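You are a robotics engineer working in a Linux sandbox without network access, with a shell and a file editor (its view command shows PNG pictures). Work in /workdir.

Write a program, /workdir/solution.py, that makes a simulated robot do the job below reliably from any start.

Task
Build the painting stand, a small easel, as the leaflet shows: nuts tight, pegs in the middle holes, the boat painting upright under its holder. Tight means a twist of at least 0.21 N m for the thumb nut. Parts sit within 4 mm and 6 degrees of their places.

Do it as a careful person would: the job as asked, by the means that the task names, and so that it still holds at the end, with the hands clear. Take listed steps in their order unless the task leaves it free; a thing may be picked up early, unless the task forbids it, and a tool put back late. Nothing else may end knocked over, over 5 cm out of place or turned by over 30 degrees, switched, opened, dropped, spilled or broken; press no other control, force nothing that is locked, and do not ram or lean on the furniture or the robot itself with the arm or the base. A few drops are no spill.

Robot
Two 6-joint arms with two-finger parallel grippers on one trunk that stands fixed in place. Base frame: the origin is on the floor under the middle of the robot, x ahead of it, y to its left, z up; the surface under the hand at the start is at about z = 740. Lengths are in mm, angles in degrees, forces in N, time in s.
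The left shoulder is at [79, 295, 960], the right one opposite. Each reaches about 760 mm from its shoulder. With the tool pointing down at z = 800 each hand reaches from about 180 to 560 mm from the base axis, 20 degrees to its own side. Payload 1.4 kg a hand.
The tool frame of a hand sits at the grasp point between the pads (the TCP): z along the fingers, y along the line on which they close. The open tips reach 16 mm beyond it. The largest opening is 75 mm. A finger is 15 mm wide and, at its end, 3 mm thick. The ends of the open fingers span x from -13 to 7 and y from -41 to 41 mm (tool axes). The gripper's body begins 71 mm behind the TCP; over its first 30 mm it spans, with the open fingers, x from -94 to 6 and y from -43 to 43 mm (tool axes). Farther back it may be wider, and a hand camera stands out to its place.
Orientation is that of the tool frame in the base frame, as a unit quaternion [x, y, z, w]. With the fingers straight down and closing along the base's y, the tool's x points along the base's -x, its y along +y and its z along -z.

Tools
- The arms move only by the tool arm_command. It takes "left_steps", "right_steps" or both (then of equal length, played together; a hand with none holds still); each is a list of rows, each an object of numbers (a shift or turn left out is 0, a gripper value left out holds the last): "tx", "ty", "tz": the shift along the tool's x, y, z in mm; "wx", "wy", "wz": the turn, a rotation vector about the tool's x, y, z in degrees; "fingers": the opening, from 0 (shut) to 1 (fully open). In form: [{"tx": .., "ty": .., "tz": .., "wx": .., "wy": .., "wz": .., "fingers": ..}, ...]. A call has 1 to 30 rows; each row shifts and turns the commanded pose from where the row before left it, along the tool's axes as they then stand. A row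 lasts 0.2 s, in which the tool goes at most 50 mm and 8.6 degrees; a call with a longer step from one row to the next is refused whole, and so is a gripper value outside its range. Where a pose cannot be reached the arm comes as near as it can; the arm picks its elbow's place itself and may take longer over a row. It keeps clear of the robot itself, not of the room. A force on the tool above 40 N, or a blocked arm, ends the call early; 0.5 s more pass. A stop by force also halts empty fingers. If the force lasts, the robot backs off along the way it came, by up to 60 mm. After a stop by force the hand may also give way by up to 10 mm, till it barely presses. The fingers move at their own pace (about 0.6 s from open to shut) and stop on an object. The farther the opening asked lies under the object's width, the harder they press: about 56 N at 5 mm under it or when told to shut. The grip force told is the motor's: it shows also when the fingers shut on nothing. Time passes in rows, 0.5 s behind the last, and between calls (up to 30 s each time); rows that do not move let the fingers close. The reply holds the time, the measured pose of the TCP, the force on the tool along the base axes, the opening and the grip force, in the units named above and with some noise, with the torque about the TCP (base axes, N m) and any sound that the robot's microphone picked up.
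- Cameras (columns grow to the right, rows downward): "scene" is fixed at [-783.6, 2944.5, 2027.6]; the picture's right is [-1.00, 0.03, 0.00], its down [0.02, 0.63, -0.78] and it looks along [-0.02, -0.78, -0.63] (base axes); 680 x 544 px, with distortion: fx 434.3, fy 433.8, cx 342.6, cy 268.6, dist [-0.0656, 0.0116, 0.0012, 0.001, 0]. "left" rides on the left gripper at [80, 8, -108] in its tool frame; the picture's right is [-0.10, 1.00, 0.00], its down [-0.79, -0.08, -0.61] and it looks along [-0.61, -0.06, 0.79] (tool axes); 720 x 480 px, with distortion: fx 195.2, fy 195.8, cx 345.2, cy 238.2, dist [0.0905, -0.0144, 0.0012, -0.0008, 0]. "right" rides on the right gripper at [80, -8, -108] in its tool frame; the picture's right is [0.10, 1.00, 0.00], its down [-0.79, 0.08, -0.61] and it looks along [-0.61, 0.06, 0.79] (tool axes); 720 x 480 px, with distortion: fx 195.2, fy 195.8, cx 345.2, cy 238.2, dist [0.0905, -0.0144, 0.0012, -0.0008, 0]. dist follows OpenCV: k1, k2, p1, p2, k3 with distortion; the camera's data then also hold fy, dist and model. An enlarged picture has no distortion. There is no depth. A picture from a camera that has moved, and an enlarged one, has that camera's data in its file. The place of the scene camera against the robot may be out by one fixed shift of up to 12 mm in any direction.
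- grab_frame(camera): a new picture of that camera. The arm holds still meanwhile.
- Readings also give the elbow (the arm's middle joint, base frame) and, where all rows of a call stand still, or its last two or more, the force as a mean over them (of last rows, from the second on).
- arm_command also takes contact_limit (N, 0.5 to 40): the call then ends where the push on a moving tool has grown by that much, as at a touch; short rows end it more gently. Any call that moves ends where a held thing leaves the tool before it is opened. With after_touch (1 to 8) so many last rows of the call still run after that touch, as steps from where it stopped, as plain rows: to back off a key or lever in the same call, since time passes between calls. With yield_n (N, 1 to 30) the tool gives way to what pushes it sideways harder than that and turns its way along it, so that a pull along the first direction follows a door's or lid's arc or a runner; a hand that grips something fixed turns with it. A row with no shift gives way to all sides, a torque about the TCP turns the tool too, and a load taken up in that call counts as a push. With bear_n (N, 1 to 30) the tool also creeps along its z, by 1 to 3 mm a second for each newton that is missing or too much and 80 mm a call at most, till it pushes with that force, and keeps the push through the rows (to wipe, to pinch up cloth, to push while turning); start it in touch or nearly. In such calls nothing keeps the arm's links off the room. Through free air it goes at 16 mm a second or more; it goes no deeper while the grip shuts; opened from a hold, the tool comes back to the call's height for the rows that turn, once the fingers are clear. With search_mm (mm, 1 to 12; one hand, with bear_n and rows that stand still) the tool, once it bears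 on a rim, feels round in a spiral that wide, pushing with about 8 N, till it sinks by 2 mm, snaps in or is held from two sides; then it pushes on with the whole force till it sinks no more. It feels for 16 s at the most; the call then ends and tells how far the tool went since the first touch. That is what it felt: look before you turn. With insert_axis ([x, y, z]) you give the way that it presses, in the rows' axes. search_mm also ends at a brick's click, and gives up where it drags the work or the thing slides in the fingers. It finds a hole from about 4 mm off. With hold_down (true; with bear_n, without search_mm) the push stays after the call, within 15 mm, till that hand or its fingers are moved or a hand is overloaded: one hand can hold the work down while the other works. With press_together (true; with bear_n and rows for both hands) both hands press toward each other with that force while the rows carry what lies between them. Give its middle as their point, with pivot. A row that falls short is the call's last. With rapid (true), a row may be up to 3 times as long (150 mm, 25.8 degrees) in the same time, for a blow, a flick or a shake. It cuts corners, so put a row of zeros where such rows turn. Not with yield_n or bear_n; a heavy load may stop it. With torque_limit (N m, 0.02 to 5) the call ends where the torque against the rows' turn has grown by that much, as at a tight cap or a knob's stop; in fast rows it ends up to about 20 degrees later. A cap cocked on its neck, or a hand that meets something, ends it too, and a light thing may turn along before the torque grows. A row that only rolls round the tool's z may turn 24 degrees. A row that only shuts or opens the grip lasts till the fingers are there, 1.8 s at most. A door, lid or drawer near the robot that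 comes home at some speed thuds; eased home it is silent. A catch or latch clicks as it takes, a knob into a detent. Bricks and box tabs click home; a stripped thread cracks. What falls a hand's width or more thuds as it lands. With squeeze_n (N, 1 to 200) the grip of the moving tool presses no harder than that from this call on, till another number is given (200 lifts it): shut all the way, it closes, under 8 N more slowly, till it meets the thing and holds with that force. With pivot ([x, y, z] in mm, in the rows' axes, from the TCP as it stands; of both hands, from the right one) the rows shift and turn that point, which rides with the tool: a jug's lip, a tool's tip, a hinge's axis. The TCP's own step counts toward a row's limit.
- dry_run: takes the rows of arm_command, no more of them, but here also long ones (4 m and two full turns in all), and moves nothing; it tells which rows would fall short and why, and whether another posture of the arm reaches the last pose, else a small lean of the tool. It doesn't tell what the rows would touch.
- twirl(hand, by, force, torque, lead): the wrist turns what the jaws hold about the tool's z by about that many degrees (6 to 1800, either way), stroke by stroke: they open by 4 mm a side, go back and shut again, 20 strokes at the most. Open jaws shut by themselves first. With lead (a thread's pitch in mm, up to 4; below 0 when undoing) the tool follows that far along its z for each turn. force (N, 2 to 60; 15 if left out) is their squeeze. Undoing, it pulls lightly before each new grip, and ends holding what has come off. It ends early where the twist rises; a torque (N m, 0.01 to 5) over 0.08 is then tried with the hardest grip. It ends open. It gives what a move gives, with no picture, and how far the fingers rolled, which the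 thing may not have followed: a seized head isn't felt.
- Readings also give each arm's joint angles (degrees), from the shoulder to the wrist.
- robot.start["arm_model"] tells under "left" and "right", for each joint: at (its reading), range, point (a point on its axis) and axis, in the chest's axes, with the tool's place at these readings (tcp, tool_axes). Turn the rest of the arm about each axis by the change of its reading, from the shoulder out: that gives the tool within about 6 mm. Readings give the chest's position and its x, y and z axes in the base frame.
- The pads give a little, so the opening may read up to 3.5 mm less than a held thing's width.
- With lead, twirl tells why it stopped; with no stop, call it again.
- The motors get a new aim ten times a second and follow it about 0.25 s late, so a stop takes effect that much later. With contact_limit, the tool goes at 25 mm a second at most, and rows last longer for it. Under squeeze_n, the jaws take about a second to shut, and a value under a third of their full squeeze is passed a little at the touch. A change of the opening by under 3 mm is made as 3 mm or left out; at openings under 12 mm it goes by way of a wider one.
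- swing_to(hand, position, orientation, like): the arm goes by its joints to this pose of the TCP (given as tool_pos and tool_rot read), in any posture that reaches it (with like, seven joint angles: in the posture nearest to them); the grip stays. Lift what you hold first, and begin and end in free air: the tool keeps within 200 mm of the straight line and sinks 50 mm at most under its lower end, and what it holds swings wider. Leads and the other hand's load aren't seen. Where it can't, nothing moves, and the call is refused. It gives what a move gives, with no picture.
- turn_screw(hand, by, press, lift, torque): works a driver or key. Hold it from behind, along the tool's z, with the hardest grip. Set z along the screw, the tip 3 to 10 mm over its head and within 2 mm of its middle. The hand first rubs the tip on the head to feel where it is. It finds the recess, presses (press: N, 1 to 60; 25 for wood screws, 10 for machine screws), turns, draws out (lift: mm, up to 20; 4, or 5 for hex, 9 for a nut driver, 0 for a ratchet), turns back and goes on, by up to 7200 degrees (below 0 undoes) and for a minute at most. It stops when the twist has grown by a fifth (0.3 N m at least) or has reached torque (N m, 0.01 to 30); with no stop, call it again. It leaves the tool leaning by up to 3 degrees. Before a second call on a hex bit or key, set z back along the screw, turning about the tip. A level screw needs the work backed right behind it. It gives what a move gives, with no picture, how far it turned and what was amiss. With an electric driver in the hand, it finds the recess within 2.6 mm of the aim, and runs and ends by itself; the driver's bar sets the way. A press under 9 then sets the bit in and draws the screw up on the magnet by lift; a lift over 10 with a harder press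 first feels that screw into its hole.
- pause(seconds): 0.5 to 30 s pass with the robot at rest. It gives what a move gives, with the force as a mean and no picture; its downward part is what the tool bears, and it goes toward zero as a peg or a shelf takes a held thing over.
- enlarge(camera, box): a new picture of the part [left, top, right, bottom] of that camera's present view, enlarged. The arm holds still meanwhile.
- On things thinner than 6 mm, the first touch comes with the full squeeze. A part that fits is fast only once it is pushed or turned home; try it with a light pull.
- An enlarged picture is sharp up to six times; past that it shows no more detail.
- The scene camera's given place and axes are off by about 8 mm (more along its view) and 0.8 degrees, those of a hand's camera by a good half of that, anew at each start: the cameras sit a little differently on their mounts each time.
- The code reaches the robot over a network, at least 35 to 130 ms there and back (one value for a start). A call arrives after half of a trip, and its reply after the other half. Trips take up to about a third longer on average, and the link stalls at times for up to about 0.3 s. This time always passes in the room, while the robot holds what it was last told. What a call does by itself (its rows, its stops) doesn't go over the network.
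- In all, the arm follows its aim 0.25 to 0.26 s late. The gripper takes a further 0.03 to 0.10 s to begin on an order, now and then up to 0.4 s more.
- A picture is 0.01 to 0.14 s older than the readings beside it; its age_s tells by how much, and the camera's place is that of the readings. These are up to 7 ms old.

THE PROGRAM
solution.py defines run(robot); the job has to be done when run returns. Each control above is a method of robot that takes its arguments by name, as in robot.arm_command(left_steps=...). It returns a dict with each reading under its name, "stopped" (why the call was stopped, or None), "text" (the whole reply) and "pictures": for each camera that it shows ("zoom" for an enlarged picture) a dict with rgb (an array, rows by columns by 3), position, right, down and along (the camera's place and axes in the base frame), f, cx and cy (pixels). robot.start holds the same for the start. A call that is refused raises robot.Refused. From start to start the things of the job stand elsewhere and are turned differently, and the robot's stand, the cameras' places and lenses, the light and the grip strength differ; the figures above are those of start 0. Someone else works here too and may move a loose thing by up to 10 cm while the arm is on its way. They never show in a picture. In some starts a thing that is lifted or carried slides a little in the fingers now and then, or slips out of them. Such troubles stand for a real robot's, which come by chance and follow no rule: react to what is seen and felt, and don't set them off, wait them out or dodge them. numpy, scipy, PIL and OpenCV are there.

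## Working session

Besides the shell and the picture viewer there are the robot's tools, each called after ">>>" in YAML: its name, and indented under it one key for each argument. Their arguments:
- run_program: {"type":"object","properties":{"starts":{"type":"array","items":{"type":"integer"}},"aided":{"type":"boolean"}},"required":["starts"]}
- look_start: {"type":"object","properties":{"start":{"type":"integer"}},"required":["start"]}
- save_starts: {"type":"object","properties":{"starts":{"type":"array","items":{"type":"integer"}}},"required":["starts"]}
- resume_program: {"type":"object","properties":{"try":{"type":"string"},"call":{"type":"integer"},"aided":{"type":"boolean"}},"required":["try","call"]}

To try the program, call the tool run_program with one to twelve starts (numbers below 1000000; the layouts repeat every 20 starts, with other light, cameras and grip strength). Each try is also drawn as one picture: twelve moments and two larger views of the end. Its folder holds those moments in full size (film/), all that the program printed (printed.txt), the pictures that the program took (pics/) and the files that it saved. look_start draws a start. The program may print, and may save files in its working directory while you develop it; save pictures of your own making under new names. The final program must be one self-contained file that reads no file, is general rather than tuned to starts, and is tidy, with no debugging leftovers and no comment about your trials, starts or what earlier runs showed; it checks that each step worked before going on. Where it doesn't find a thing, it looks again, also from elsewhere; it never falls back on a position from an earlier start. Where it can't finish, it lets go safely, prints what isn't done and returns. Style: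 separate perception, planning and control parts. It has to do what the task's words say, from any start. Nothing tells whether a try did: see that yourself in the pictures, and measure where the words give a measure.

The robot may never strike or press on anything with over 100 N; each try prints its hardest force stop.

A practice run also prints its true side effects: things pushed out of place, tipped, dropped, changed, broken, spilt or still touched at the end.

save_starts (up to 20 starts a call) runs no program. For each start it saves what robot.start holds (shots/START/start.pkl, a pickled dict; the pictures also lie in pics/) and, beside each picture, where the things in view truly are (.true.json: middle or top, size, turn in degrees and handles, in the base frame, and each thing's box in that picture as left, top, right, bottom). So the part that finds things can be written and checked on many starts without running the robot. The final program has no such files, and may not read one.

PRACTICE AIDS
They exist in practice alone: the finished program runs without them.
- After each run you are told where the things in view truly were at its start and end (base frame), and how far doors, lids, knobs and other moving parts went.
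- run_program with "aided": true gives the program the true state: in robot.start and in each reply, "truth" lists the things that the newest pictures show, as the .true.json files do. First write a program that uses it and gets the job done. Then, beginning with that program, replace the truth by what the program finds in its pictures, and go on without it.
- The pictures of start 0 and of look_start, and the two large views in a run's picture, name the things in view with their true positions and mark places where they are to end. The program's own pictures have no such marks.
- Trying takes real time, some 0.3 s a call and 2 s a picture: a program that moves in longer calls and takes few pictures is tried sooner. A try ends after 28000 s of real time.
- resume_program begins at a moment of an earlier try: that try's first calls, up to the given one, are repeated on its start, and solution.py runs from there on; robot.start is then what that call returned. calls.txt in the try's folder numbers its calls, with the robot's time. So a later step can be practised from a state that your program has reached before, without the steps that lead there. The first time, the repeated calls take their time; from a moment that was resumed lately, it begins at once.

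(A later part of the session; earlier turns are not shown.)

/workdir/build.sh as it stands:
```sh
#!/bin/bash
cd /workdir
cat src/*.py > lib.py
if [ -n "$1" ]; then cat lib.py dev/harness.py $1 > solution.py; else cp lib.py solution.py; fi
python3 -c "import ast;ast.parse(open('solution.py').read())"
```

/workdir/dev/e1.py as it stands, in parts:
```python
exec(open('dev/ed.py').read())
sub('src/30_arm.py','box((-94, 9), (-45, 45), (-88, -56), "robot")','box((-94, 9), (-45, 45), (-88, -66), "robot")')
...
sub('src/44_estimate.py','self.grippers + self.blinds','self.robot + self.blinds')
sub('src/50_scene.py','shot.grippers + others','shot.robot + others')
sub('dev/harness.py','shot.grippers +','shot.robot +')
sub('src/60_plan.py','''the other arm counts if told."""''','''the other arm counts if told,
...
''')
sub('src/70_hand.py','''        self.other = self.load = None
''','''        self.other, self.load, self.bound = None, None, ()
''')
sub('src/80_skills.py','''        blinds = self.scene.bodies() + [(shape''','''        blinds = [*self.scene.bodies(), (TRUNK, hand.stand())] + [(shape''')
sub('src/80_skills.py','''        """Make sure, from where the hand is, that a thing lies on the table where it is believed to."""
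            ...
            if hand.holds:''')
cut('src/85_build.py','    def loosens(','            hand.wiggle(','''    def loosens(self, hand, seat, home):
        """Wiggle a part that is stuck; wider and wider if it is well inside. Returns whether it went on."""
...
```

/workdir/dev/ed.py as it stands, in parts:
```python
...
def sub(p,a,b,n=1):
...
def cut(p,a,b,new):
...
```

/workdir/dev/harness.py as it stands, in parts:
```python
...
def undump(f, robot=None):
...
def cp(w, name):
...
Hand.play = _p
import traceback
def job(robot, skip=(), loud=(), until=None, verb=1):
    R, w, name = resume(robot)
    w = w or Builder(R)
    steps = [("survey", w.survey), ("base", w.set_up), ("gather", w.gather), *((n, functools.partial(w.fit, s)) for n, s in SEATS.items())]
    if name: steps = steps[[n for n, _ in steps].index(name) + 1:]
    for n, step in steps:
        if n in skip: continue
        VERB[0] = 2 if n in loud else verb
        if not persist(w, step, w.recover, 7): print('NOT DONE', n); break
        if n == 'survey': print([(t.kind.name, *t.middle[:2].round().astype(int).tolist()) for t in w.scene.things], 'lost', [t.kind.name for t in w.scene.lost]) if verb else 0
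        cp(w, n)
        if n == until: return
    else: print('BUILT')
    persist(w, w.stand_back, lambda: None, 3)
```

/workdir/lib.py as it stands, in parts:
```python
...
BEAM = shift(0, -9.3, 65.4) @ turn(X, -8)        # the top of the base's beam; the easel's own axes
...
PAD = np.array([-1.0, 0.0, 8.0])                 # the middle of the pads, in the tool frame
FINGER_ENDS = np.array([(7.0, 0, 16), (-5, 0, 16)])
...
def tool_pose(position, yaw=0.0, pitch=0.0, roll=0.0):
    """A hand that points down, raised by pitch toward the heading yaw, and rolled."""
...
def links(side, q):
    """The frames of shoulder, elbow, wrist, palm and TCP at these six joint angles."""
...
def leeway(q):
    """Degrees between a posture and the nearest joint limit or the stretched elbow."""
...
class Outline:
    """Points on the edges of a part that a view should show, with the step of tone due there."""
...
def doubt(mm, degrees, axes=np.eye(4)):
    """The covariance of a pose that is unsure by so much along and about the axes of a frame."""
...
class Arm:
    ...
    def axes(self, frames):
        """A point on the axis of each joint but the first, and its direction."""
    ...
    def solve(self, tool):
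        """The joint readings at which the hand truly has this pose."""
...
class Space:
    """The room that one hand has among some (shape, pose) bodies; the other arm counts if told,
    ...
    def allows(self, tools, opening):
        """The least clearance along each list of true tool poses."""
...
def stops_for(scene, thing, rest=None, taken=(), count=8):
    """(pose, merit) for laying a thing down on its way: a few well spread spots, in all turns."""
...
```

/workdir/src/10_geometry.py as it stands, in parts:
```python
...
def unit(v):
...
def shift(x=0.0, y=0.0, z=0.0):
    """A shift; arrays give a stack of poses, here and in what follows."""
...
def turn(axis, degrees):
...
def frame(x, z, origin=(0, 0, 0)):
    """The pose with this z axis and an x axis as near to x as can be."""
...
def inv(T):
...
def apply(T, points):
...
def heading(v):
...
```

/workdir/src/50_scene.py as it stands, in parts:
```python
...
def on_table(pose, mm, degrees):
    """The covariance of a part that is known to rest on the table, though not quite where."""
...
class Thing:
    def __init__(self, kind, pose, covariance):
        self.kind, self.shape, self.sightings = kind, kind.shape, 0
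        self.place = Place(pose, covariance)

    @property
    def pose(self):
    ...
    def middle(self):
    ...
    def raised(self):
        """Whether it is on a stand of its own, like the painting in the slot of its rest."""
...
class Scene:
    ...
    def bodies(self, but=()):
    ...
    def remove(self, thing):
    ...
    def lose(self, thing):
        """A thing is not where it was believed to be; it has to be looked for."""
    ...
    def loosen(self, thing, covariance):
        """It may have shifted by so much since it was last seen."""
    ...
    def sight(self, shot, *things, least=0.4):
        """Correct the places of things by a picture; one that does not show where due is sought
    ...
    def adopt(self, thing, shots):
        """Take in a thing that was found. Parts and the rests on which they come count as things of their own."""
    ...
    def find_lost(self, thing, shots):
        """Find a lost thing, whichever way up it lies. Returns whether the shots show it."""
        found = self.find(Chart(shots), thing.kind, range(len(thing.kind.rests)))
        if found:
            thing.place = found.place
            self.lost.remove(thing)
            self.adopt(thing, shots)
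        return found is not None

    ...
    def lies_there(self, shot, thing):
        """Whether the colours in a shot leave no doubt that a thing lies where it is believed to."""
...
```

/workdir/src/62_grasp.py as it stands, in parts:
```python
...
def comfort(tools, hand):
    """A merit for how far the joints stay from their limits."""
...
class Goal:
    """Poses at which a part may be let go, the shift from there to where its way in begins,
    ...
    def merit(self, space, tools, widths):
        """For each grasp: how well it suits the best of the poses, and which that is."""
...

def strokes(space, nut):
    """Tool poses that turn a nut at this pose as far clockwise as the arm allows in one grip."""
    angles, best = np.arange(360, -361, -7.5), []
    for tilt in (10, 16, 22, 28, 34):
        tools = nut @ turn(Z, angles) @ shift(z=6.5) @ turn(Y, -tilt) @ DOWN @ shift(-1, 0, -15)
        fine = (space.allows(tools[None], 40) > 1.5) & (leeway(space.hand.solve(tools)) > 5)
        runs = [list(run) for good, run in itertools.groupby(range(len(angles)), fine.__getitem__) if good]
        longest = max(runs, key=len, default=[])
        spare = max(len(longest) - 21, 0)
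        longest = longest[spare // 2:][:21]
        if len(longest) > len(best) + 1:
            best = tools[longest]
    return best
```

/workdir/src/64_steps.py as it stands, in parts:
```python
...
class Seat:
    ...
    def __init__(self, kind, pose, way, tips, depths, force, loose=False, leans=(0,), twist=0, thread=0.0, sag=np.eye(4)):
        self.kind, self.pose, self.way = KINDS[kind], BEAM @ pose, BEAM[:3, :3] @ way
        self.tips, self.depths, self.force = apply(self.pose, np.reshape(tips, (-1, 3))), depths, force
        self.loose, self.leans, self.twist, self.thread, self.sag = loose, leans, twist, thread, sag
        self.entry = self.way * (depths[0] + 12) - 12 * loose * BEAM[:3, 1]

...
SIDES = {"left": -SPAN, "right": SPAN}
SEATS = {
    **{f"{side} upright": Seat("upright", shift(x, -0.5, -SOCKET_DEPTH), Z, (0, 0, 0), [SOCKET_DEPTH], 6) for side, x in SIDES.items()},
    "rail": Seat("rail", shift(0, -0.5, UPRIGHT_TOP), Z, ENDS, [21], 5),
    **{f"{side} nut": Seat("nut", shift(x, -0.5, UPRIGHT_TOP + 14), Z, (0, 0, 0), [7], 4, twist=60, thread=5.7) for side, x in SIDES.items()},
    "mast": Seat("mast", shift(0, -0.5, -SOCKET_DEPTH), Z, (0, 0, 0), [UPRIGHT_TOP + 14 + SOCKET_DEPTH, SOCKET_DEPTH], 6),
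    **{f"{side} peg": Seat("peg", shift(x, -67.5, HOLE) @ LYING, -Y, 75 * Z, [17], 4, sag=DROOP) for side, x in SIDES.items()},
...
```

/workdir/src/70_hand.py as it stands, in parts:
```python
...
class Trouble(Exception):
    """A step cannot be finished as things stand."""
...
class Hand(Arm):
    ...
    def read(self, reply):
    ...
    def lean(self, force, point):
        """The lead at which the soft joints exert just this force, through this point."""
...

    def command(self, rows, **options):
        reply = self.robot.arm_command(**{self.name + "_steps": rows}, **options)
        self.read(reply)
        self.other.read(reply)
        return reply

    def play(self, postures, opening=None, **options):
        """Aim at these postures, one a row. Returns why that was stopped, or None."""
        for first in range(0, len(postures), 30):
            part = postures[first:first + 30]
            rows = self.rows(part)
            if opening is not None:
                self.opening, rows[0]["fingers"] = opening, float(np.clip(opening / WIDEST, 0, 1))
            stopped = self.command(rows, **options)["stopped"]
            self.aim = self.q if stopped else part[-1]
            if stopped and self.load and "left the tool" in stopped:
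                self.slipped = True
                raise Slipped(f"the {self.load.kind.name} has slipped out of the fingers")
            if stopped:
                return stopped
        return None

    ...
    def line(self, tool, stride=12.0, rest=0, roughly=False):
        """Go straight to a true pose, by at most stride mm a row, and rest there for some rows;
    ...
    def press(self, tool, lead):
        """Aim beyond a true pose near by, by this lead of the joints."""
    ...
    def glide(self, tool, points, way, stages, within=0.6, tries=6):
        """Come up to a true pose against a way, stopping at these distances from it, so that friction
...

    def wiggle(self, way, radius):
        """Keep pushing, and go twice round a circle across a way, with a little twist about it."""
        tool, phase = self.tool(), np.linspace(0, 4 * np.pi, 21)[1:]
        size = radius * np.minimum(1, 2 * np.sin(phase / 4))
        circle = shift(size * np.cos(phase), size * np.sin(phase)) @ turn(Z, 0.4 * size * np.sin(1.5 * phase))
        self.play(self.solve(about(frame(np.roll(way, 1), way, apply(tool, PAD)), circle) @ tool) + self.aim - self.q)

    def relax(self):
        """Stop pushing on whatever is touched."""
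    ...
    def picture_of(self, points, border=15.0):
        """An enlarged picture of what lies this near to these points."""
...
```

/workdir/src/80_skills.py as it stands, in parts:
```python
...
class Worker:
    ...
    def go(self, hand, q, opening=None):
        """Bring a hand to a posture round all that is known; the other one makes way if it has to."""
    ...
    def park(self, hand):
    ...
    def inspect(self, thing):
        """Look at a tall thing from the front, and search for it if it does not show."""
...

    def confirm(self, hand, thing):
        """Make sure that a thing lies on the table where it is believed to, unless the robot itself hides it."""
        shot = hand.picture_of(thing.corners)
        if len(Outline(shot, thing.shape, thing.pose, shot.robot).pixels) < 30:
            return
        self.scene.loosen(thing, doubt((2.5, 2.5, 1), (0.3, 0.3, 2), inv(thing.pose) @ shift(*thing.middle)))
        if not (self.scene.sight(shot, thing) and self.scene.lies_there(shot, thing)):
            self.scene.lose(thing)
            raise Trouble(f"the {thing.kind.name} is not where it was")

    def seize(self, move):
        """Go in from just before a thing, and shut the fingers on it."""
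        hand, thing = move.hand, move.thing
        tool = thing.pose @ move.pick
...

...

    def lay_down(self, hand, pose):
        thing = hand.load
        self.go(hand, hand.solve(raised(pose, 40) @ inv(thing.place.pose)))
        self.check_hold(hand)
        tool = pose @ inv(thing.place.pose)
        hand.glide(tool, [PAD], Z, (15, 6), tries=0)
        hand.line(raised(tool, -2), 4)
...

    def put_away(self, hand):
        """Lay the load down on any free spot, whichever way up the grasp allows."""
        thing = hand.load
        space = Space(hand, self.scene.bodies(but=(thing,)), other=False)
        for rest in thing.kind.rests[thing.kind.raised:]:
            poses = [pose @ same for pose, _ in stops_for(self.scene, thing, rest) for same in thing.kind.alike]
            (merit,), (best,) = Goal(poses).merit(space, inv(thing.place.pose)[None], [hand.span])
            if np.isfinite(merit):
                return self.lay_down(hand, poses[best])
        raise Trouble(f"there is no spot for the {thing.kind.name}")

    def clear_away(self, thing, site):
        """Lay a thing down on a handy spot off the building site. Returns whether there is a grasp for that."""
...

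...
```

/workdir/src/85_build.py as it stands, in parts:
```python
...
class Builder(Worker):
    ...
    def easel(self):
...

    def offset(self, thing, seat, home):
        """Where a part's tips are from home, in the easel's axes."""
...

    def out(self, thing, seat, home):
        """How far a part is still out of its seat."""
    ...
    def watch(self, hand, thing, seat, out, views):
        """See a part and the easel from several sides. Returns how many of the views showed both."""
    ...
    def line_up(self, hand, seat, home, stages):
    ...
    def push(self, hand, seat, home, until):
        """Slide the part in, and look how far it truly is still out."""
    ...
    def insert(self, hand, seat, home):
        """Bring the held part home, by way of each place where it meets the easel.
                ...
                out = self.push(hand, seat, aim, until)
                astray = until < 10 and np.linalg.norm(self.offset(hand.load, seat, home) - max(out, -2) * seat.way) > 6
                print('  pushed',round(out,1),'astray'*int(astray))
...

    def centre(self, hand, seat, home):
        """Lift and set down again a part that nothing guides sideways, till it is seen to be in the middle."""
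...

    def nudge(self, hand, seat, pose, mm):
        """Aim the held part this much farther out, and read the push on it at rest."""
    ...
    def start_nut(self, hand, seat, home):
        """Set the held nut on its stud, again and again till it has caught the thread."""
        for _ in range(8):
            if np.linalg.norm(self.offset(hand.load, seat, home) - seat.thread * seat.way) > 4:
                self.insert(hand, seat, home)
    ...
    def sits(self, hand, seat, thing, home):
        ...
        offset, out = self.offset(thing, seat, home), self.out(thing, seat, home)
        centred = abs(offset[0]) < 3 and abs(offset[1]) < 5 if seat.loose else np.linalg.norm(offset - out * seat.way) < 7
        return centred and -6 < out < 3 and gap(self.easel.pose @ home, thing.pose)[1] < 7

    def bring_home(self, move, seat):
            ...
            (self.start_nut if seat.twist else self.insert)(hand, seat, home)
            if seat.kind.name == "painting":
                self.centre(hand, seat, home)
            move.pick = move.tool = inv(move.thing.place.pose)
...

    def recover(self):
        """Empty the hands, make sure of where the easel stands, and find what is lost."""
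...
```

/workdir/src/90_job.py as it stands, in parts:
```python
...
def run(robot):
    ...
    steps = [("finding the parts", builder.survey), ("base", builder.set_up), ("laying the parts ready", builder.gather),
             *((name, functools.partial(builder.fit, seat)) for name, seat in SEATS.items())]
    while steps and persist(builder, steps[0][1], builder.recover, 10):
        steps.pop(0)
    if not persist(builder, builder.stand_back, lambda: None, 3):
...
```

```bash
cd /workdir && cat > /tmp/e.py <<'EOF'
exec(open('dev/ed.py').read())
# rows never too long
sub('src/70_hand.py', '''    def command(self, rows, **options):''', '''    def paced(self, postures):
        """These postures, with more of them in between where one row would step too far."""
        corners = np.array([self.aim, *postures])
        poses = links(self.side, corners)[-1]
        counts = [int(max(mm / 48, degrees / 8.4)) + 1 for mm, degrees in map(gap, poses[:-1], poses[1:])]
        return np.vstack([np.linspace(a, b, count + 1)[1:] for a, b, count in zip(corners, corners[1:], counts)])

    def command(self, rows, **options):''')
sub('src/70_hand.py', '''        for first in range(0, len(postures), 30):''', '''        postures = self.paced(postures)
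        for first in range(0, len(postures), 30):''')
sub('src/70_hand.py', '''    def wiggle(self, way, radius):''', '''    def shove(self, tool, way, most):
        """Push with the fingertips by short steps against a way, till a little past a true pose or with the most force."""
        force, lag = 0, self.lag
        for _ in range(20):
            before = self.tool()[:3, 3]
            out = (before - tool[:3, 3]) @ way
            if out < -3 or force > most:
                break
            self.press(shift(*way * (out - 3)) @ tool, lag + self.lean(-force * way, apply(self.tool(), PAD)))
            force += 2 * ((before - self.tool()[:3, 3]) @ way < 1.2)
        self.relax()

    def wiggle(self, way, radius):''')
# confirm
sub('src/50_scene.py', '''        self.kind, self.shape, self.sightings = kind, kind.shape, 0
''', '''        self.kind, self.shape, self.sightings = kind, kind.shape, 0
        self.unmoved = False                      # whether it was missed, and then found in the same place
''')
sub('src/50_scene.py', '''            thing.place = found.place
            self.lost.remove(thing)
            self.adopt(thing, shots)
''', '''            last, thing.place = thing.middle, found.place
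            self.lost.remove(thing)
            self.adopt(thing, shots)
            thing.unmoved = np.linalg.norm(thing.middle - last) < 7
''')
cut('src/80_skills.py', '    def confirm(', '    def seize(', '''    def confirm(self, hand, thing):
        """Make sure that a thing lies on the table where it is believed to, unless the robot itself
        hides it. One that has just been found unmoved may show but faintly, as in the hand's shadow."""
        shot, trusted, thing.unmoved = hand.picture_of(thing.corners), thing.unmoved, False
        if len(Outline(shot, thing.shape, thing.pose, shot.robot).pixels) < 30:
            return
        self.scene.loosen(thing, doubt((2.5, 2.5, 1), (0.3, 0.3, 2), inv(thing.pose) @ shift(*thing.middle)))
        shows = self.scene.sight(shot, thing, least=0.25 if trusted else 0.4)
        if not (trusted or shows and self.scene.lies_there(shot, thing)):
            self.scene.lose(thing)
            raise Trouble(f"the {thing.kind.name} is not where it was")

''')
# put away
sub('src/80_skills.py', '''    def lay_down(self, hand, pose):
        thing = hand.load''', '''    def lay_down(self, hand, pose, above=0):
        """Set the load down at a pose on the table, or let it go so far above that."""
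        thing = hand.load''')
sub('src/80_skills.py', '''        tool = pose @ inv(thing.place.pose)
        hand.glide''', '''        tool = raised(pose, above) @ inv(thing.place.pose)
        hand.glide''')
cut('src/80_skills.py', '    def put_away(', '    def clear_away(', '''    def put_away(self, hand):
        """Lay the load down on any free spot, whichever way up the grasp allows, as low as the fingers can go."""
        thing = hand.load
        space = Space(hand, self.scene.bodies(but=(thing,)), other=False)
        for above, rest in itertools.product((0, 5, 10, 18), thing.kind.rests[thing.kind.raised:]):
            poses = [pose @ same for pose, _ in stops_for(self.scene, thing, rest) for same in thing.kind.alike]
            (merit,), (best,) = Goal(shift(z=above) @ np.reshape(poses, (-1, 4, 4))).merit(space, inv(thing.place.pose)[None], [hand.span])
            if np.isfinite(merit):
                return self.lay_down(hand, poses[best], above)
        raise Trouble(f"there is no spot for the {thing.kind.name}")

''')
# poke
sub('src/62_grasp.py', '''def strokes(space, nut):''', '''def poke(scene, hands, face):
    """The best way to set the shut fingertips on the origin of a pose, to push along its z: (hand, tool), or None."""
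    way = face[:3, 2]
    yaw, pitch, roll = (a.ravel() for a in np.meshgrid(np.arange(-45, 46, 15), np.arange(30, 81, 10), np.arange(-90, 91, 30)))
    tools = tool_pose((0, 0, 0), heading(way) + yaw, pitch, roll)
    ends = apply(tools, FINGER_ENDS)
    tips = np.einsum("ij,ijk->ik", special.softmax(ends @ way, axis=1), ends)
    tools = shift(*(face[:3, 3] - tips).T) @ tools
    merits = []
    for hand in hands:
        room = Space(hand, scene.bodies(), other=False).allows(np.array([shift(*-way * mm) @ tools for mm in (7, 20, 40)]), 0)
        merits.append(np.where(room > 2, np.minimum(room, 6) + comfort(tools, hand) + 8 * tools[:, :3, 2] @ way, -np.inf))
    side, k = np.unravel_index(np.argmax(merits), np.shape(merits))
    return (hands[side], tools[k]) if np.isfinite(merits[side][k]) else None


def strokes(space, nut):''')
B='src/85_build.py'
cut(B, '    def offset(', '    def out(', '''    def offsets(self, thing, seat, home):
        """Where each of a part's tips is from home, in the easel's axes."""
        return apply(inv(self.easel.pose) @ thing.pose @ inv(home), seat.tips) - seat.tips

    def offset(self, thing, seat, home):
        return self.offsets(thing, seat, home).mean(0)

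    def level(self, thing, seat, home):
        """Whether all tips of a part are down alike."""
        return np.ptp(self.offsets(thing, seat, home) @ seat.way) < 4.5

''')
sub(B, "max(out, -2) * seat.way) > 6", "max(out, -2) * seat.way) > seat.slack")
cut(B, '    def centre(', '    def nudge(', '''    def settle(self, hand, seat, home):
        """Lift a loose part and set it down again till it is seen to lie level; the painting,
        which nothing guides sideways, also till it is in the middle."""
        for _ in range(3):
            self.watch(hand.other, hand.load, seat, 0, 2)
            print('  centre',(self.offsets(hand.load, seat, home)@BEAM[:3,:3]).ravel())
            if not self.level(hand.load, seat, home):
                self.insert(hand, seat, home)
            elif seat.kind.name == "painting" and abs(self.offset(hand.load, seat, home)[0]) > 1:
                self.line_up(hand, seat, home, (6, 4, 2))
                self.push(hand, seat, home, -5)
            else:
                break

''')
sub(B, '''            if seat.kind.name == "painting":
                self.centre(hand, seat, home)''', '''            if seat.loose:
                self.settle(hand, seat, home)''')
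sub(B, '''        for _ in range(8):
            if np.linalg.norm(self.offset(hand.load''', '''        for _ in range(5):
            if np.linalg.norm(self.offset(hand.load''')
sub(B, '''        centred = abs(offset[0]) < 3 and abs(offset[1]) < 5 if seat.loose else np.linalg.norm(offset - out * seat.way) < 7
''', '''        if seat.loose:
            centred = abs(offset[0]) < 3 and abs(offset[1]) < 5 and self.level(thing, seat, home)
        else:
            centred = np.linalg.norm(offset - out * seat.way) < seat.slack
''')
sub(B, '''    def recover(self):''', '''    def press_home(self, seat):
        """Push a peg fully in again with the shut fingertips; laying the ledge on may have drawn it out."""
        plan = poke(self.scene, self.hands, self.easel.pose @ seat.sag @ seat.pose)
        if plan is None:
            return print("A peg is out of the fingertips' reach.")
        hand, tool = plan[0], inv(self.easel.pose) @ plan[1]
        self.park(hand.other)
        self.go(hand, hand.solve(self.easel.pose @ seat.out(40) @ tool), 0)
        self.scene.loosen(self.easel, on_table(self.easel.pose, 3, 1.5))
        if not self.scene.sight(hand.picture_of(apply(self.easel.pose, seat.tips), 70), self.easel):
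            self.inspect(self.easel)
            self.park(hand.other)
            self.go(hand, hand.solve(self.easel.pose @ seat.out(40) @ tool))
        hand.glide(self.easel.pose @ tool, FINGER_ENDS, self.way(seat), (25, 18, 12), within=1.0, tries=3)
        hand.shove(self.easel.pose @ tool, self.way(seat), seat.force)
        print('  shoved', hand.name, ((hand.tool()[:3,3]-(self.easel.pose @ tool)[:3,3])@(self.easel.pose@BEAM)[:3,:3]), hand.tool()[:3,2])
        hand.line(self.easel.pose @ seat.out(40) @ tool)
        self.scene.loosen(self.easel, on_table(self.easel.pose, 3, 1.5))
        self.scene.sight(hand.picture_of(apply(self.easel.pose, seat.tips), 70), self.easel)

    def recover(self):''')
sub('src/64_steps.py', '''        self.entry =''', '''        self.slack = 6.5 if loose or twist else 9.5   # mm that it may seem to be aside when it is in
        self.entry =''')
sub('src/90_job.py', '''             *((name, functools.partial(builder.fit, seat)) for name, seat in SEATS.items())]
    while''', '''             *((name, functools.partial(builder.fit, seat)) for name, seat in SEATS.items())]
    steps[-2:-2] = [(f"{side} peg pressed home", functools.partial(builder.press_home, SEATS[f"{side} peg"])) for side in SIDES]
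    while''')
sub('dev/harness.py', '''    if name: steps =''', '''    steps[-2:-2] = [(f"{side} press", functools.partial(w.press_home, SEATS[f"{side} peg"])) for side in SIDES]
    if name: steps =''')
sub('dev/harness.py', '''        cp(w, n)
''', '''        cp(w, n)
        if R.start.get('truth') and n.split()[-1] in ('peg', 'ledge', 'press', 'painting', 'holder'): tell(R, w, n)
''')
sub('dev/harness.py', '''import traceback
''', '''import traceback
def tell(R, w, n):
    T = R.grab_frame(camera='scene').get('truth') or []
    ups = sorted([np.array(t['centre'], float) for t in T if t['name'].endswith('upright')], key=lambda c: -c[1])
    if len(ups) < 2: return print('TRUE', n, '?')
    x = unit((ups[1] - ups[0]) * (1, 1, 0)); F = frame(x, Z, (ups[0] + ups[1]) / 2) @ turn(X, -8) @ shift(0, 0.5, -(105.5 - 40))
    print('TRUE', n, *[f"{t['name'].split()[-1][:3]} {apply(inv(F), np.array(t['centre'], float)).round().astype(int)} {t['tilt']}" for t in sorted(T, key=lambda t: t['name'])
                       if t['centre'][2] > 800 and t['name'].split()[-1] in ('peg', 'ledge', 'painting', 'holder') and (n == 'holder' or t['centre'][2] < 900)])
''')
EOF
python3 /tmp/e.py; sed -n 1,25p src/10_geometry.py; grep -n "def frame" -A8 src/10_geometry.py; grep -n "special" src/*.py
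```

```text
import functools
import itertools
import math

import cv2
import numpy as np
from scipy import ndimage
from scipy.linalg import block_diag
from scipy.spatial import ConvexHull
from scipy.spatial.transform import Rotation

# =============================================================================
# Geometry: poses are 4 x 4 matrices, lengths are in mm and angles in degrees
# =============================================================================

X, Y, Z = np.eye(3)


def unit(v):
    return np.asarray(v, float) / np.linalg.norm(v)


def cross_matrix(v):
    return np.array([[0, -v[2], v[1]], [v[2], 0, -v[0]], [-v[1], v[0], 0]])

41:def frame(x, z, origin=(0, 0, 0)):
42-    """The pose with this z axis and an x axis as near to x as can be."""
43-    T = shift(*origin)
44-    T[:3, 2] = unit(z)
45-    T[:3, 1] = unit(np.cross(z, x))
46-    T[:3, 0] = np.cross(T[:3, 1], T[:3, 2])
47-    return T
48-
49-
src/50_scene.py:23:    special = {"painting": PAINTING_SIGNS, "leaflet": LEAFLET_SIGNS}
src/50_scene.py:24:    return special.get(kind.name) or signature(kind.shape, kind.rests[rest])
src/62_grasp.py:220:    tips = np.einsum("ij,ijk->ik", special.softmax(ends @ way, axis=1), ends)
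```

```bash
cd /workdir && sed -i 's/special.softmax/softmax/' src/62_grasp.py && sed -i 's/^from scipy.spatial.transform import Rotation/&\nfrom scipy.special import softmax/' src/10_geometry.py && cat > dev/t12.py <<'EOF'
def run(robot):
    import sys, contextlib
    buf = open('log.txt', 'w')
    try:
        with contextlib.redirect_stdout(buf): job(robot, loud=list(SEATS))
    finally:
        buf.close()
        print(''.join(l[:150].rstrip()+'\n' for l in open('log.txt') if l.startswith(('Trouble', 'NOT', 'BUILT', 'TRUE ledge', 'TRUE right press', 'TRUE holder', 'A peg'))))
EOF
./build.sh dev/t12.py && cat dev/off.py && cat > dev/q1.py <<'EOF'
exec(open('off.py').read())
import glob
for f in sorted(glob.glob('/workdir/runs/04[45]_*/cp_*.pkl')):
    w,n,name=undump(f)
    if name!='ledge': continue
    for s in SIDES:
        seat=SEATS[s+' peg']; t=time.time(); p=poke(w.scene,w.hands,w.easel.pose@seat.sag@seat.pose)
        print(f[14:25],s,w.easel.pose[:2,3].round(),p and (p[0].name,p[1][:3,2].round(2),p[1][:3,1].round(2),leeway(p[0].solve(p[1])).round()),round(time.time()-t,1))
EOF
cd dev && OMP_NUM_THREADS=1 python3 q1.py
```

```text
import sys; sys.path.insert(0,'/workdir')
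exec(open('/workdir/lib.py').read()+open('/workdir/dev/harness.py').read())
def ld(f):
    import pickle
    class U(pickle.Unpickler):
        def persistent_load(s,p): return None if p[0]=='r' else {'g':globals(),'k':KINDS,'s':SEATS}[p[0]][p[1]]
        def find_class(s,m,n): return globals()[n] if m in('solution','__main__','program') else super().find_class(m,n)
    return U(open(glob.glob('/workdir/runs/'+f)[0],'rb')).load()
044_start42 left [347.  -0.] ('right', array([ 0.8, -0.2, -0.6]), array([-0.4,  0.6, -0.7]), np.float64(27.0)) 0.1
044_start42 right [347.  -0.] ('left', array([ 0.8,  0. , -0.6]), array([0.6, 0. , 0.8]), np.float64(39.0)) 0.1
044_start45 left [367. 118.] ('left', array([ 0.7,  0.3, -0.6]), array([0.6, 0.2, 0.8]), np.float64(24.0)) 0.1
044_start45 right [367. 118.] ('left', array([ 0.8, -0.1, -0.6]), array([0.6, 0.4, 0.7]), np.float64(43.0)) 0.1
044_start49 left [351. -75.] ('left', array([ 0.7,  0.3, -0.6]), array([0.6, 0.2, 0.8]), np.float64(34.0)) 0.1
044_start49 right [351. -75.] ('right', array([ 0.8, -0.1, -0.6]), array([-0.6,  0.1, -0.8]), np.float64(19.0)) 0.1
044_start53 left [ 348. -114.] ('left', array([ 0.8, -0. , -0.6]), array([0.6, 0.5, 0.7]), np.float64(44.0)) 0.1
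044_start53 right [ 348. -114.] ('left', array([ 0.6, -0.4, -0.6]), array([-0.2,  0.7, -0.7]), np.float64(32.0)) 0.1
044_start57 left [ 352. -106.] ('left', array([ 0.8, -0. , -0.6]), array([0.6, 0.5, 0.7]), np.float64(41.0)) 0.1
044_start57 right [ 352. -106.] ('left', array([ 0.7, -0.4, -0.6]), array([-0.2,  0.7, -0.7]), np.float64(26.0)) 0.1
045_start62 left [335.  17.] ('left', array([ 0.8,  0.1, -0.6]), array([0.5, 0.6, 0.7]), np.float64(34.0)) 0.1
045_start62 right [335.  17.] ('left', array([ 0.8,  0.1, -0.6]), array([0.6, 0.1, 0.8]), np.float64(34.0)) 0.1
045_start68 left [351.  -7.] ('right', array([ 0.8, -0.1, -0.6]), array([-0.4,  0.6, -0.7]), np.float64(30.0)) 0.1
045_start68 right [351.  -7.] ('right', array([ 0.8, -0.1, -0.6]), array([-0.4,  0.6, -0.7]), np.float64(40.0)) 0.1
```

>>> run_program:
  starts: [68,71,72,75,76,78]
  aided: true

```text
start 68: the program ran to its end; ended at 2208 s after 1302 calls; force stops 0; side effects: none; picture: runs/046_start68/film.png
truly, at the start (base frame, mm): easel base middle [328.0, -30.0, 775.0], turned 17.0 degrees; easel upright middle [279.0, 302.0, 749.0], turned 1.0 degrees; ledge peg middle [432.0, -234.0, 758.0], turned -66.0 degrees; easel upright middle [334.0, 281.0, 749.0], turned -6.0 degrees; ledge peg middle [456.0, -290.0, 758.0], turned -66.0 degrees; easel mast middle [205.0, 305.0, 746.0], turned 11.0 degrees; cross rail middle [409.0, 282.0, 747.0], turned 88.0 degrees; canvas ledge middle [489.0, 299.0, 755.0], turned -81.0 degrees; canvas holder middle [336.0, -524.0, 751.0], turned -157.0 degrees; boat painting middle [557.0, -190.0, 836.0], turned -86.0 degrees; thumb nut middle [253.0, -279.0, 747.0], turned -149.0 degrees; thumb nut middle [470.0, -350.0, 747.0],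 turned 178.0 degrees; peg rest middle [440.0, -264.0, 749.0], turned -66.0 degrees; slotted rest middle [557.0, -190.0, 755.0], turned -86.0 degrees; leaflet middle [690.0, 252.0, 873.0], turned -84.0 degrees
truly, at the end (base frame, mm): easel base middle [351.0, -3.0, 775.0], turned -102.0 degrees; easel upright middle [372.0, 95.0, 871.0], turned 78.0 degrees; ledge peg middle [338.0, 103.0, 844.0], turned -107.0 degrees; easel upright middle [330.0, -100.0, 871.0], turned 78.0 degrees; ledge peg middle [297.0, -92.0, 844.0], turned -107.0 degrees; easel mast middle [358.0, -4.0, 920.0], turned 78.0 degrees; cross rail middle [364.0, -5.0, 962.0], turned -102.0 degrees; canvas ledge middle [318.0, 6.0, 857.0], turned -102.0 degrees; canvas holder middle [365.0, -5.0, 1042.0], turned -102.0 degrees; boat painting middle [342.0, 0.0, 950.0], turned -102.0 degrees; thumb nut middle [386.0, 92.0, 976.0], turned -97.0 degrees; thumb nut middle [344.0, -103.0, 976.0], turned 167.0 degrees; peg rest middle [441.0, -266.0, 749.0], turned -65.0 degrees; slotted rest middle [569.0, -187.0, 755.0], turned -99.0 degrees
Trouble: the upright is not where it was
Trouble: the rail will not go in
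Trouble: the right hand cannot reach there
Trouble: the nut has slipped out of the fingers
Trouble: the peg will not go in
Trouble: the ledge and its place cannot be seen together
Trouble: the ledge has slipped out of the fingers
TRUE ledge pai [139 244  65] 0 led [ -1 -33  47] 5 peg [-101  -30   34] 85 peg [ 99 -30  34] 85
TRUE right press pai [140 243  64] 0 led [  0 -32  47] 6 peg [-101  -30   34] 84 peg [100 -30  34] 84
Trouble: the painting is not where it was
TRUE holder pai [ -1 -21 142] 8 hol [ -1 -10 237] 10 led [ -1 -32  47] 5 peg [-100  -31   34] 85 peg [ 99 -30  34] 85
BUILT

start 71: the program ran to its end; ended at 856 s after 602 calls; force stops 1, the hardest at 40 N; side effects: none; picture: runs/046_start71/film.png
truly, at the start (base frame, mm): easel base middle [452.0, -4.0, 775.0], turned -91.0 degrees; easel upright middle [344.0, 273.0, 749.0], turned -2.0 degrees; ledge peg middle [322.0, -222.0, 758.0], turned -80.0 degrees; easel upright middle [390.0, 274.0, 749.0], turned 0.0 degrees; ledge peg middle [333.0, -282.0, 758.0], turned -80.0 degrees; easel mast middle [264.0, 282.0, 746.0], turned -9.0 degrees; cross rail middle [449.0, 291.0, 747.0], turned 88.0 degrees; canvas ledge middle [568.0, 295.0, 755.0], turned 94.0 degrees; canvas holder middle [400.0, -424.0, 751.0], turned 55.0 degrees; boat painting middle [540.0, -248.0, 836.0], turned -107.0 degrees; thumb nut middle [241.0, -191.0, 747.0], turned 60.0 degrees; thumb nut middle [449.0, -306.0, 747.0], turned 75.0 degrees; peg rest middle [323.0, -253.0, 749.0], turned -80.0 degrees; slotted rest middle [540.0, -248.0, 755.0], turned -107.0 degrees
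truly, at the end (base frame, mm): easel base middle [343.0, 102.0, 780.0], turned -152.0 degrees; easel upright middle [436.0, 150.0, 872.0], turned 28.0 degrees; ledge peg middle [322.0, -222.0, 758.0], turned -80.0 degrees; easel upright middle [259.0, 58.0, 882.0], turned 28.0 degrees; ledge peg middle [333.0, -282.0, 758.0], turned -80.0 degrees; easel mast middle [262.0, 282.0, 746.0], turned -9.0 degrees; cross rail middle [359.0, 94.0, 967.0], turned -152.0 degrees; canvas ledge middle [568.0, 295.0, 755.0], turned 94.0 degrees; canvas holder middle [400.0, -424.0, 751.0], turned 55.0 degrees; boat painting middle [540.0, -248.0, 836.0], turned -107.0 degrees; thumb nut middle [389.0, 231.0, 769.0], turned 67.0 degrees; thumb nut middle [449.0, 139.0, 982.0], turned 161.0 degrees; peg rest middle [323.0, -253.0, 749.0], turned -80.0 degrees; slotted rest middle [540.0, -248.0, 755.0], turned -107.0 degrees
Trouble: the left hand cannot reach there
Trouble: the left hand met something on its way
Trouble: the nut is out of reach
Trouble: the nut is out of reach
Trouble: the nut is out of reach
Trouble: the nut is out of reach
Trouble: the nut is out of reach
NOT DONE left nut

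start 72: the program ran to its end; ended at 2889 s after 1376 calls; force stops 0; side effects: none; picture: runs/046_start72/film.png
truly, at the start (base frame, mm): easel base middle [443.0, -21.0, 775.0], turned -84.0 degrees; easel upright middle [317.0, 293.0, 749.0], turned -3.0 degrees; ledge peg middle [325.0, -260.0, 758.0], turned -89.0 degrees; easel upright middle [408.0, 249.0, 749.0], turned 1.0 degrees; ledge peg middle [326.0, -321.0, 758.0], turned -89.0 degrees; easel mast middle [256.0, 320.0, 746.0], turned 2.0 degrees; cross rail middle [450.0, 275.0, 747.0], turned -90.0 degrees; canvas ledge middle [539.0, 264.0, 755.0], turned -77.0 degrees; canvas holder middle [394.0, -431.0, 751.0], turned -124.0 degrees; boat painting middle [510.0, -314.0, 836.0], turned -100.0 degrees; thumb nut middle [238.0, 32.0, 747.0], turned -66.0 degrees; thumb nut middle [274.0, -196.0, 747.0], turned 39.0 degrees; peg rest middle [321.0, -291.0, 749.0], turned -89.0 degrees; slotted rest middle [510.0, -314.0, 755.0], turned -100.0 degrees; leaflet middle [744.0, 272.0, 873.0], turned -86.0 degrees
truly, at the end (base frame, mm): easel base middle [376.0, -8.0, 775.0], turned -104.0 degrees; easel upright middle [352.0, -105.0, 871.0], turned 76.0 degrees; ledge peg middle [325.0, -260.0, 758.0], turned -89.0 degrees; easel upright middle [399.0, 89.0, 871.0], turned 76.0 degrees; ledge peg middle [326.0, -321.0, 758.0], turned -89.0 degrees; easel mast middle [330.0, 262.0, 757.0], turned 1.0 degrees; cross rail middle [389.0, -11.0, 962.0], turned -104.0 degrees; canvas ledge middle [536.0, 213.0, 755.0], turned -77.0 degrees; canvas holder middle [394.0, -431.0, 751.0], turned -124.0 degrees; boat painting middle [510.0, -314.0, 836.0], turned -100.0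 degrees; thumb nut middle [414.0, 86.0, 976.0], turned 4.0 degrees; thumb nut middle [367.0, -108.0, 976.0], turned -14.0 degrees; peg rest middle [321.0, -291.0, 749.0], turned -89.0 degrees; slotted rest middle [510.0, -314.0, 755.0], turned -100.0 degrees
Trouble: no grasp brings the rail to its place
Trouble: no grasp brings the rail to its place
Trouble: no grasp brings the rail to its place
Trouble: the mast has slipped out of the fingers
Trouble: the mast has slipped out of the fingers
Trouble: the mast does not show on the easel
Trouble: the mast does not show on the easel
Trouble: the mast does not show on the easel
Trouble: the mast does not show on the easel
Trouble: the mast does not show on the easel
NOT DONE mast

start 75: the program ran to its end; ended at 1987 s after 1149 calls; force stops 0; side effects: none; picture: runs/046_start75/film.png
truly, at the start (base frame, mm): easel base middle [352.0, 33.0, 775.0], turned 88.0 degrees; easel upright middle [271.0, 366.0, 749.0], turned 1.0 degrees; ledge peg middle [324.0, -203.0, 758.0], turned -53.0 degrees; easel upright middle [334.0, 305.0, 749.0], turned 3.0 degrees; ledge peg middle [360.0, -252.0, 758.0], turned -53.0 degrees; easel mast middle [214.0, 351.0, 746.0], turned -2.0 degrees; cross rail middle [422.0, 318.0, 747.0], turned 92.0 degrees; canvas ledge middle [521.0, 259.0, 755.0], turned -91.0 degrees; canvas holder middle [389.0, -344.0, 751.0], turned -17.0 degrees; boat painting middle [469.0, -229.0, 836.0], turned -84.0 degrees; thumb nut middle [175.0, -61.0, 747.0], turned -11.0 degrees; thumb nut middle [304.0, -324.0, 747.0], turned 98.0 degrees; peg rest middle [339.0, -230.0, 749.0], turned -53.0 degrees; slotted rest middle [469.0, -229.0, 755.0], turned -84.0 degrees
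truly, at the end (base frame, mm): easel base middle [333.0, 13.0, 775.0], turned -77.0 degrees; easel upright middle [355.0, -84.0, 871.0], turned 103.0 degrees; ledge peg middle [322.0, -92.0, 844.0], turned -83.0 degrees; easel upright middle [311.0, 111.0, 871.0], turned 103.0 degrees; ledge peg middle [278.0, 103.0, 844.0], turned -78.0 degrees; easel mast middle [340.0, 15.0, 920.0], turned -78.0 degrees; cross rail middle [346.0, 16.0, 962.0], turned 102.0 degrees; canvas ledge middle [300.0, 6.0, 857.0], turned -77.0 degrees; canvas holder middle [347.0, 17.0, 1042.0], turned -77.0 degrees; boat painting middle [324.0, 10.0, 950.0], turned -77.0 degrees; thumb nut middle [369.0, -81.0, 976.0], turned 26.0 degrees; thumb nut middle [325.0, 114.0, 976.0], turned -24.0 degrees; peg rest middle [339.0, -230.0, 749.0], turned -53.0 degrees; slotted rest middle [468.0, -229.0, 755.0], turned -84.0 degrees
Trouble: the upright is not where it was
Trouble: the upright does not sit in its place
TRUE ledge pai [267  82  42] 0 led [  0 -34  47] 4 peg [100 -32  34] 86 peg [-99 -32  34] 86
TRUE right press pai [266  83  42] 0 led [  0 -32  47] 6 peg [100 -30  34] 84 peg [-99 -30  34] 84
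TRUE holder pai [  1 -21 142] 9 hol [  0 -10 237] 11 led [  0 -32  47] 5 peg [100 -30  34] 85 peg [-99 -30  34] 85
BUILT

start 76: the program ran to its end; ended at 1944 s after 1110 calls; force stops 0; side effects: none; picture: runs/046_start76/film.png
truly, at the start (base frame, mm): easel base middle [521.0, 18.0, 775.0], turned 98.0 degrees; easel upright middle [293.0, 393.0, 749.0], turned -3.0 degrees; ledge peg middle [322.0, -169.0, 758.0], turned -76.0 degrees; easel upright middle [352.0, 384.0, 749.0], turned 0.0 degrees; ledge peg middle [337.0, -228.0, 758.0], turned -76.0 degrees; easel mast middle [202.0, 425.0, 746.0], turned 8.0 degrees; cross rail middle [333.0, 27.0, 747.0], turned -100.0 degrees; canvas ledge middle [435.0, 386.0, 755.0], turned -76.0 degrees; canvas holder middle [205.0, -350.0, 751.0], turned -82.0 degrees; boat painting middle [485.0, -233.0, 836.0], turned -106.0 degrees; thumb nut middle [214.0, 37.0, 747.0], turned -164.0 degrees; thumb nut middle [288.0, -391.0, 747.0], turned 102.0 degrees; peg rest middle [325.0, -200.0, 749.0], turned -76.0 degrees; slotted rest middle [485.0, -233.0, 755.0], turned -106.0 degrees
truly, at the end (base frame, mm): easel base middle [324.0, 36.0, 775.0], turned -135.0 degrees; easel upright middle [253.0, -34.0, 871.0], turned 45.0 degrees; ledge peg middle [321.0, -171.0, 758.0], turned -75.0 degrees; easel upright middle [394.0, 107.0, 872.0], turned 45.0 degrees; ledge peg middle [396.0, -371.0, 748.0], turned -2.0 degrees; easel mast middle [328.0, 31.0, 920.0], turned -135.0 degrees; cross rail middle [332.0, 27.0, 962.0], turned -135.0 degrees; canvas ledge middle [435.0, 386.0, 755.0], turned -76.0 degrees; canvas holder middle [205.0, -350.0, 751.0], turned -82.0 degrees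; boat painting middle [485.0, -233.0, 836.0], turned -106.0 degrees; thumb nut middle [404.0, 96.0, 976.0], turned 27.0 degrees; thumb nut middle [263.0, -44.0, 976.0], turned 92.0 degrees; peg rest middle [325.0, -201.0, 749.0], turned -75.0 degrees; slotted rest middle [485.0, -233.0, 755.0], turned -106.0 degrees; figure thigh middle [350.0, -780.0, 777.0], turned -90.0 degrees
Trouble: the rail is not where it was
Trouble: the nut does not catch its thread
Trouble: the base is not to be found
Trouble: the grip on the peg is amiss
Trouble: the grip on the peg is amiss
Trouble: the grip on the peg is amiss
Trouble: the grip on the peg is amiss
Trouble: the grip on the peg is amiss
Trouble: the grip on the peg is amiss
Trouble: the grip on the peg is amiss
NOT DONE left peg

start 78: the program ran to its end; ended at 2048 s after 1179 calls; force stops 0; side effects: none; picture: runs/046_start78/film.png
truly, at the start (base frame, mm): easel base middle [459.0, -42.0, 775.0], turned -91.0 degrees; easel upright middle [379.0, 262.0, 749.0], turned -2.0 degrees; ledge peg middle [472.0, -295.0, 758.0], turned -72.0 degrees; easel upright middle [435.0, 235.0, 749.0], turned -1.0 degrees; ledge peg middle [490.0, -353.0, 758.0], turned -72.0 degrees; easel mast middle [284.0, 209.0, 746.0], turned 3.0 degrees; cross rail middle [496.0, 221.0, 747.0], turned -92.0 degrees; canvas ledge middle [567.0, 259.0, 755.0], turned -84.0 degrees; canvas holder middle [364.0, -385.0, 751.0], turned -164.0 degrees; boat painting middle [679.0, -321.0, 836.0], turned -117.0 degrees; thumb nut middle [335.0, -291.0, 747.0], turned -69.0 degrees; thumb nut middle [293.0, -402.0, 747.0], turned 167.0 degrees; peg rest middle [477.0, -325.0, 749.0], turned -72.0 degrees
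truly, at the end (base frame, mm): easel base middle [373.0, -53.0, 775.0], turned -76.0 degrees; easel upright middle [349.0, 44.0, 871.0], turned 104.0 degrees; ledge peg middle [316.0, 35.0, 844.0], turned -82.0 degrees; easel upright middle [397.0, -150.0, 871.0], turned 104.0 degrees; ledge peg middle [364.0, -158.0, 844.0], turned -81.0 degrees; easel mast middle [380.0, -51.0, 920.0], turned -76.0 degrees; cross rail middle [386.0, -50.0, 962.0], turned -76.0 degrees; canvas ledge middle [339.0, -62.0, 857.0], turned -76.0 degrees; canvas holder middle [386.0, -49.0, 1042.0], turned -76.0 degrees; boat painting middle [363.0, -56.0, 950.0], turned -76.0 degrees; thumb nut middle [411.0, -147.0, 976.0], turned 60.0 degrees; thumb nut middle [363.0, 48.0, 976.0], turned 170.0 degrees; peg rest middle [476.0, -324.0, 749.0], turned -73.0 degrees
Trouble: the base has slipped out of the fingers
Trouble: the nut is not between the fingers
Trouble: the left hand cannot reach there
TRUE ledge pai [333 238  64] 0 led [  0 -35  47] 4 peg [-99 -31  34] 86 peg [ 99 -31  34] 86
TRUE right press pai [334 235  63] 0 led [  0 -33  47] 5 peg [-99 -31  34] 85 peg [100 -30  34] 85
TRUE holder pai [  1 -22 142] 7 hol [ -1 -11 237] 12 led [  1 -33  47] 5 peg [-99 -31  34] 85 peg [100 -30  34] 85
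BUILT
```

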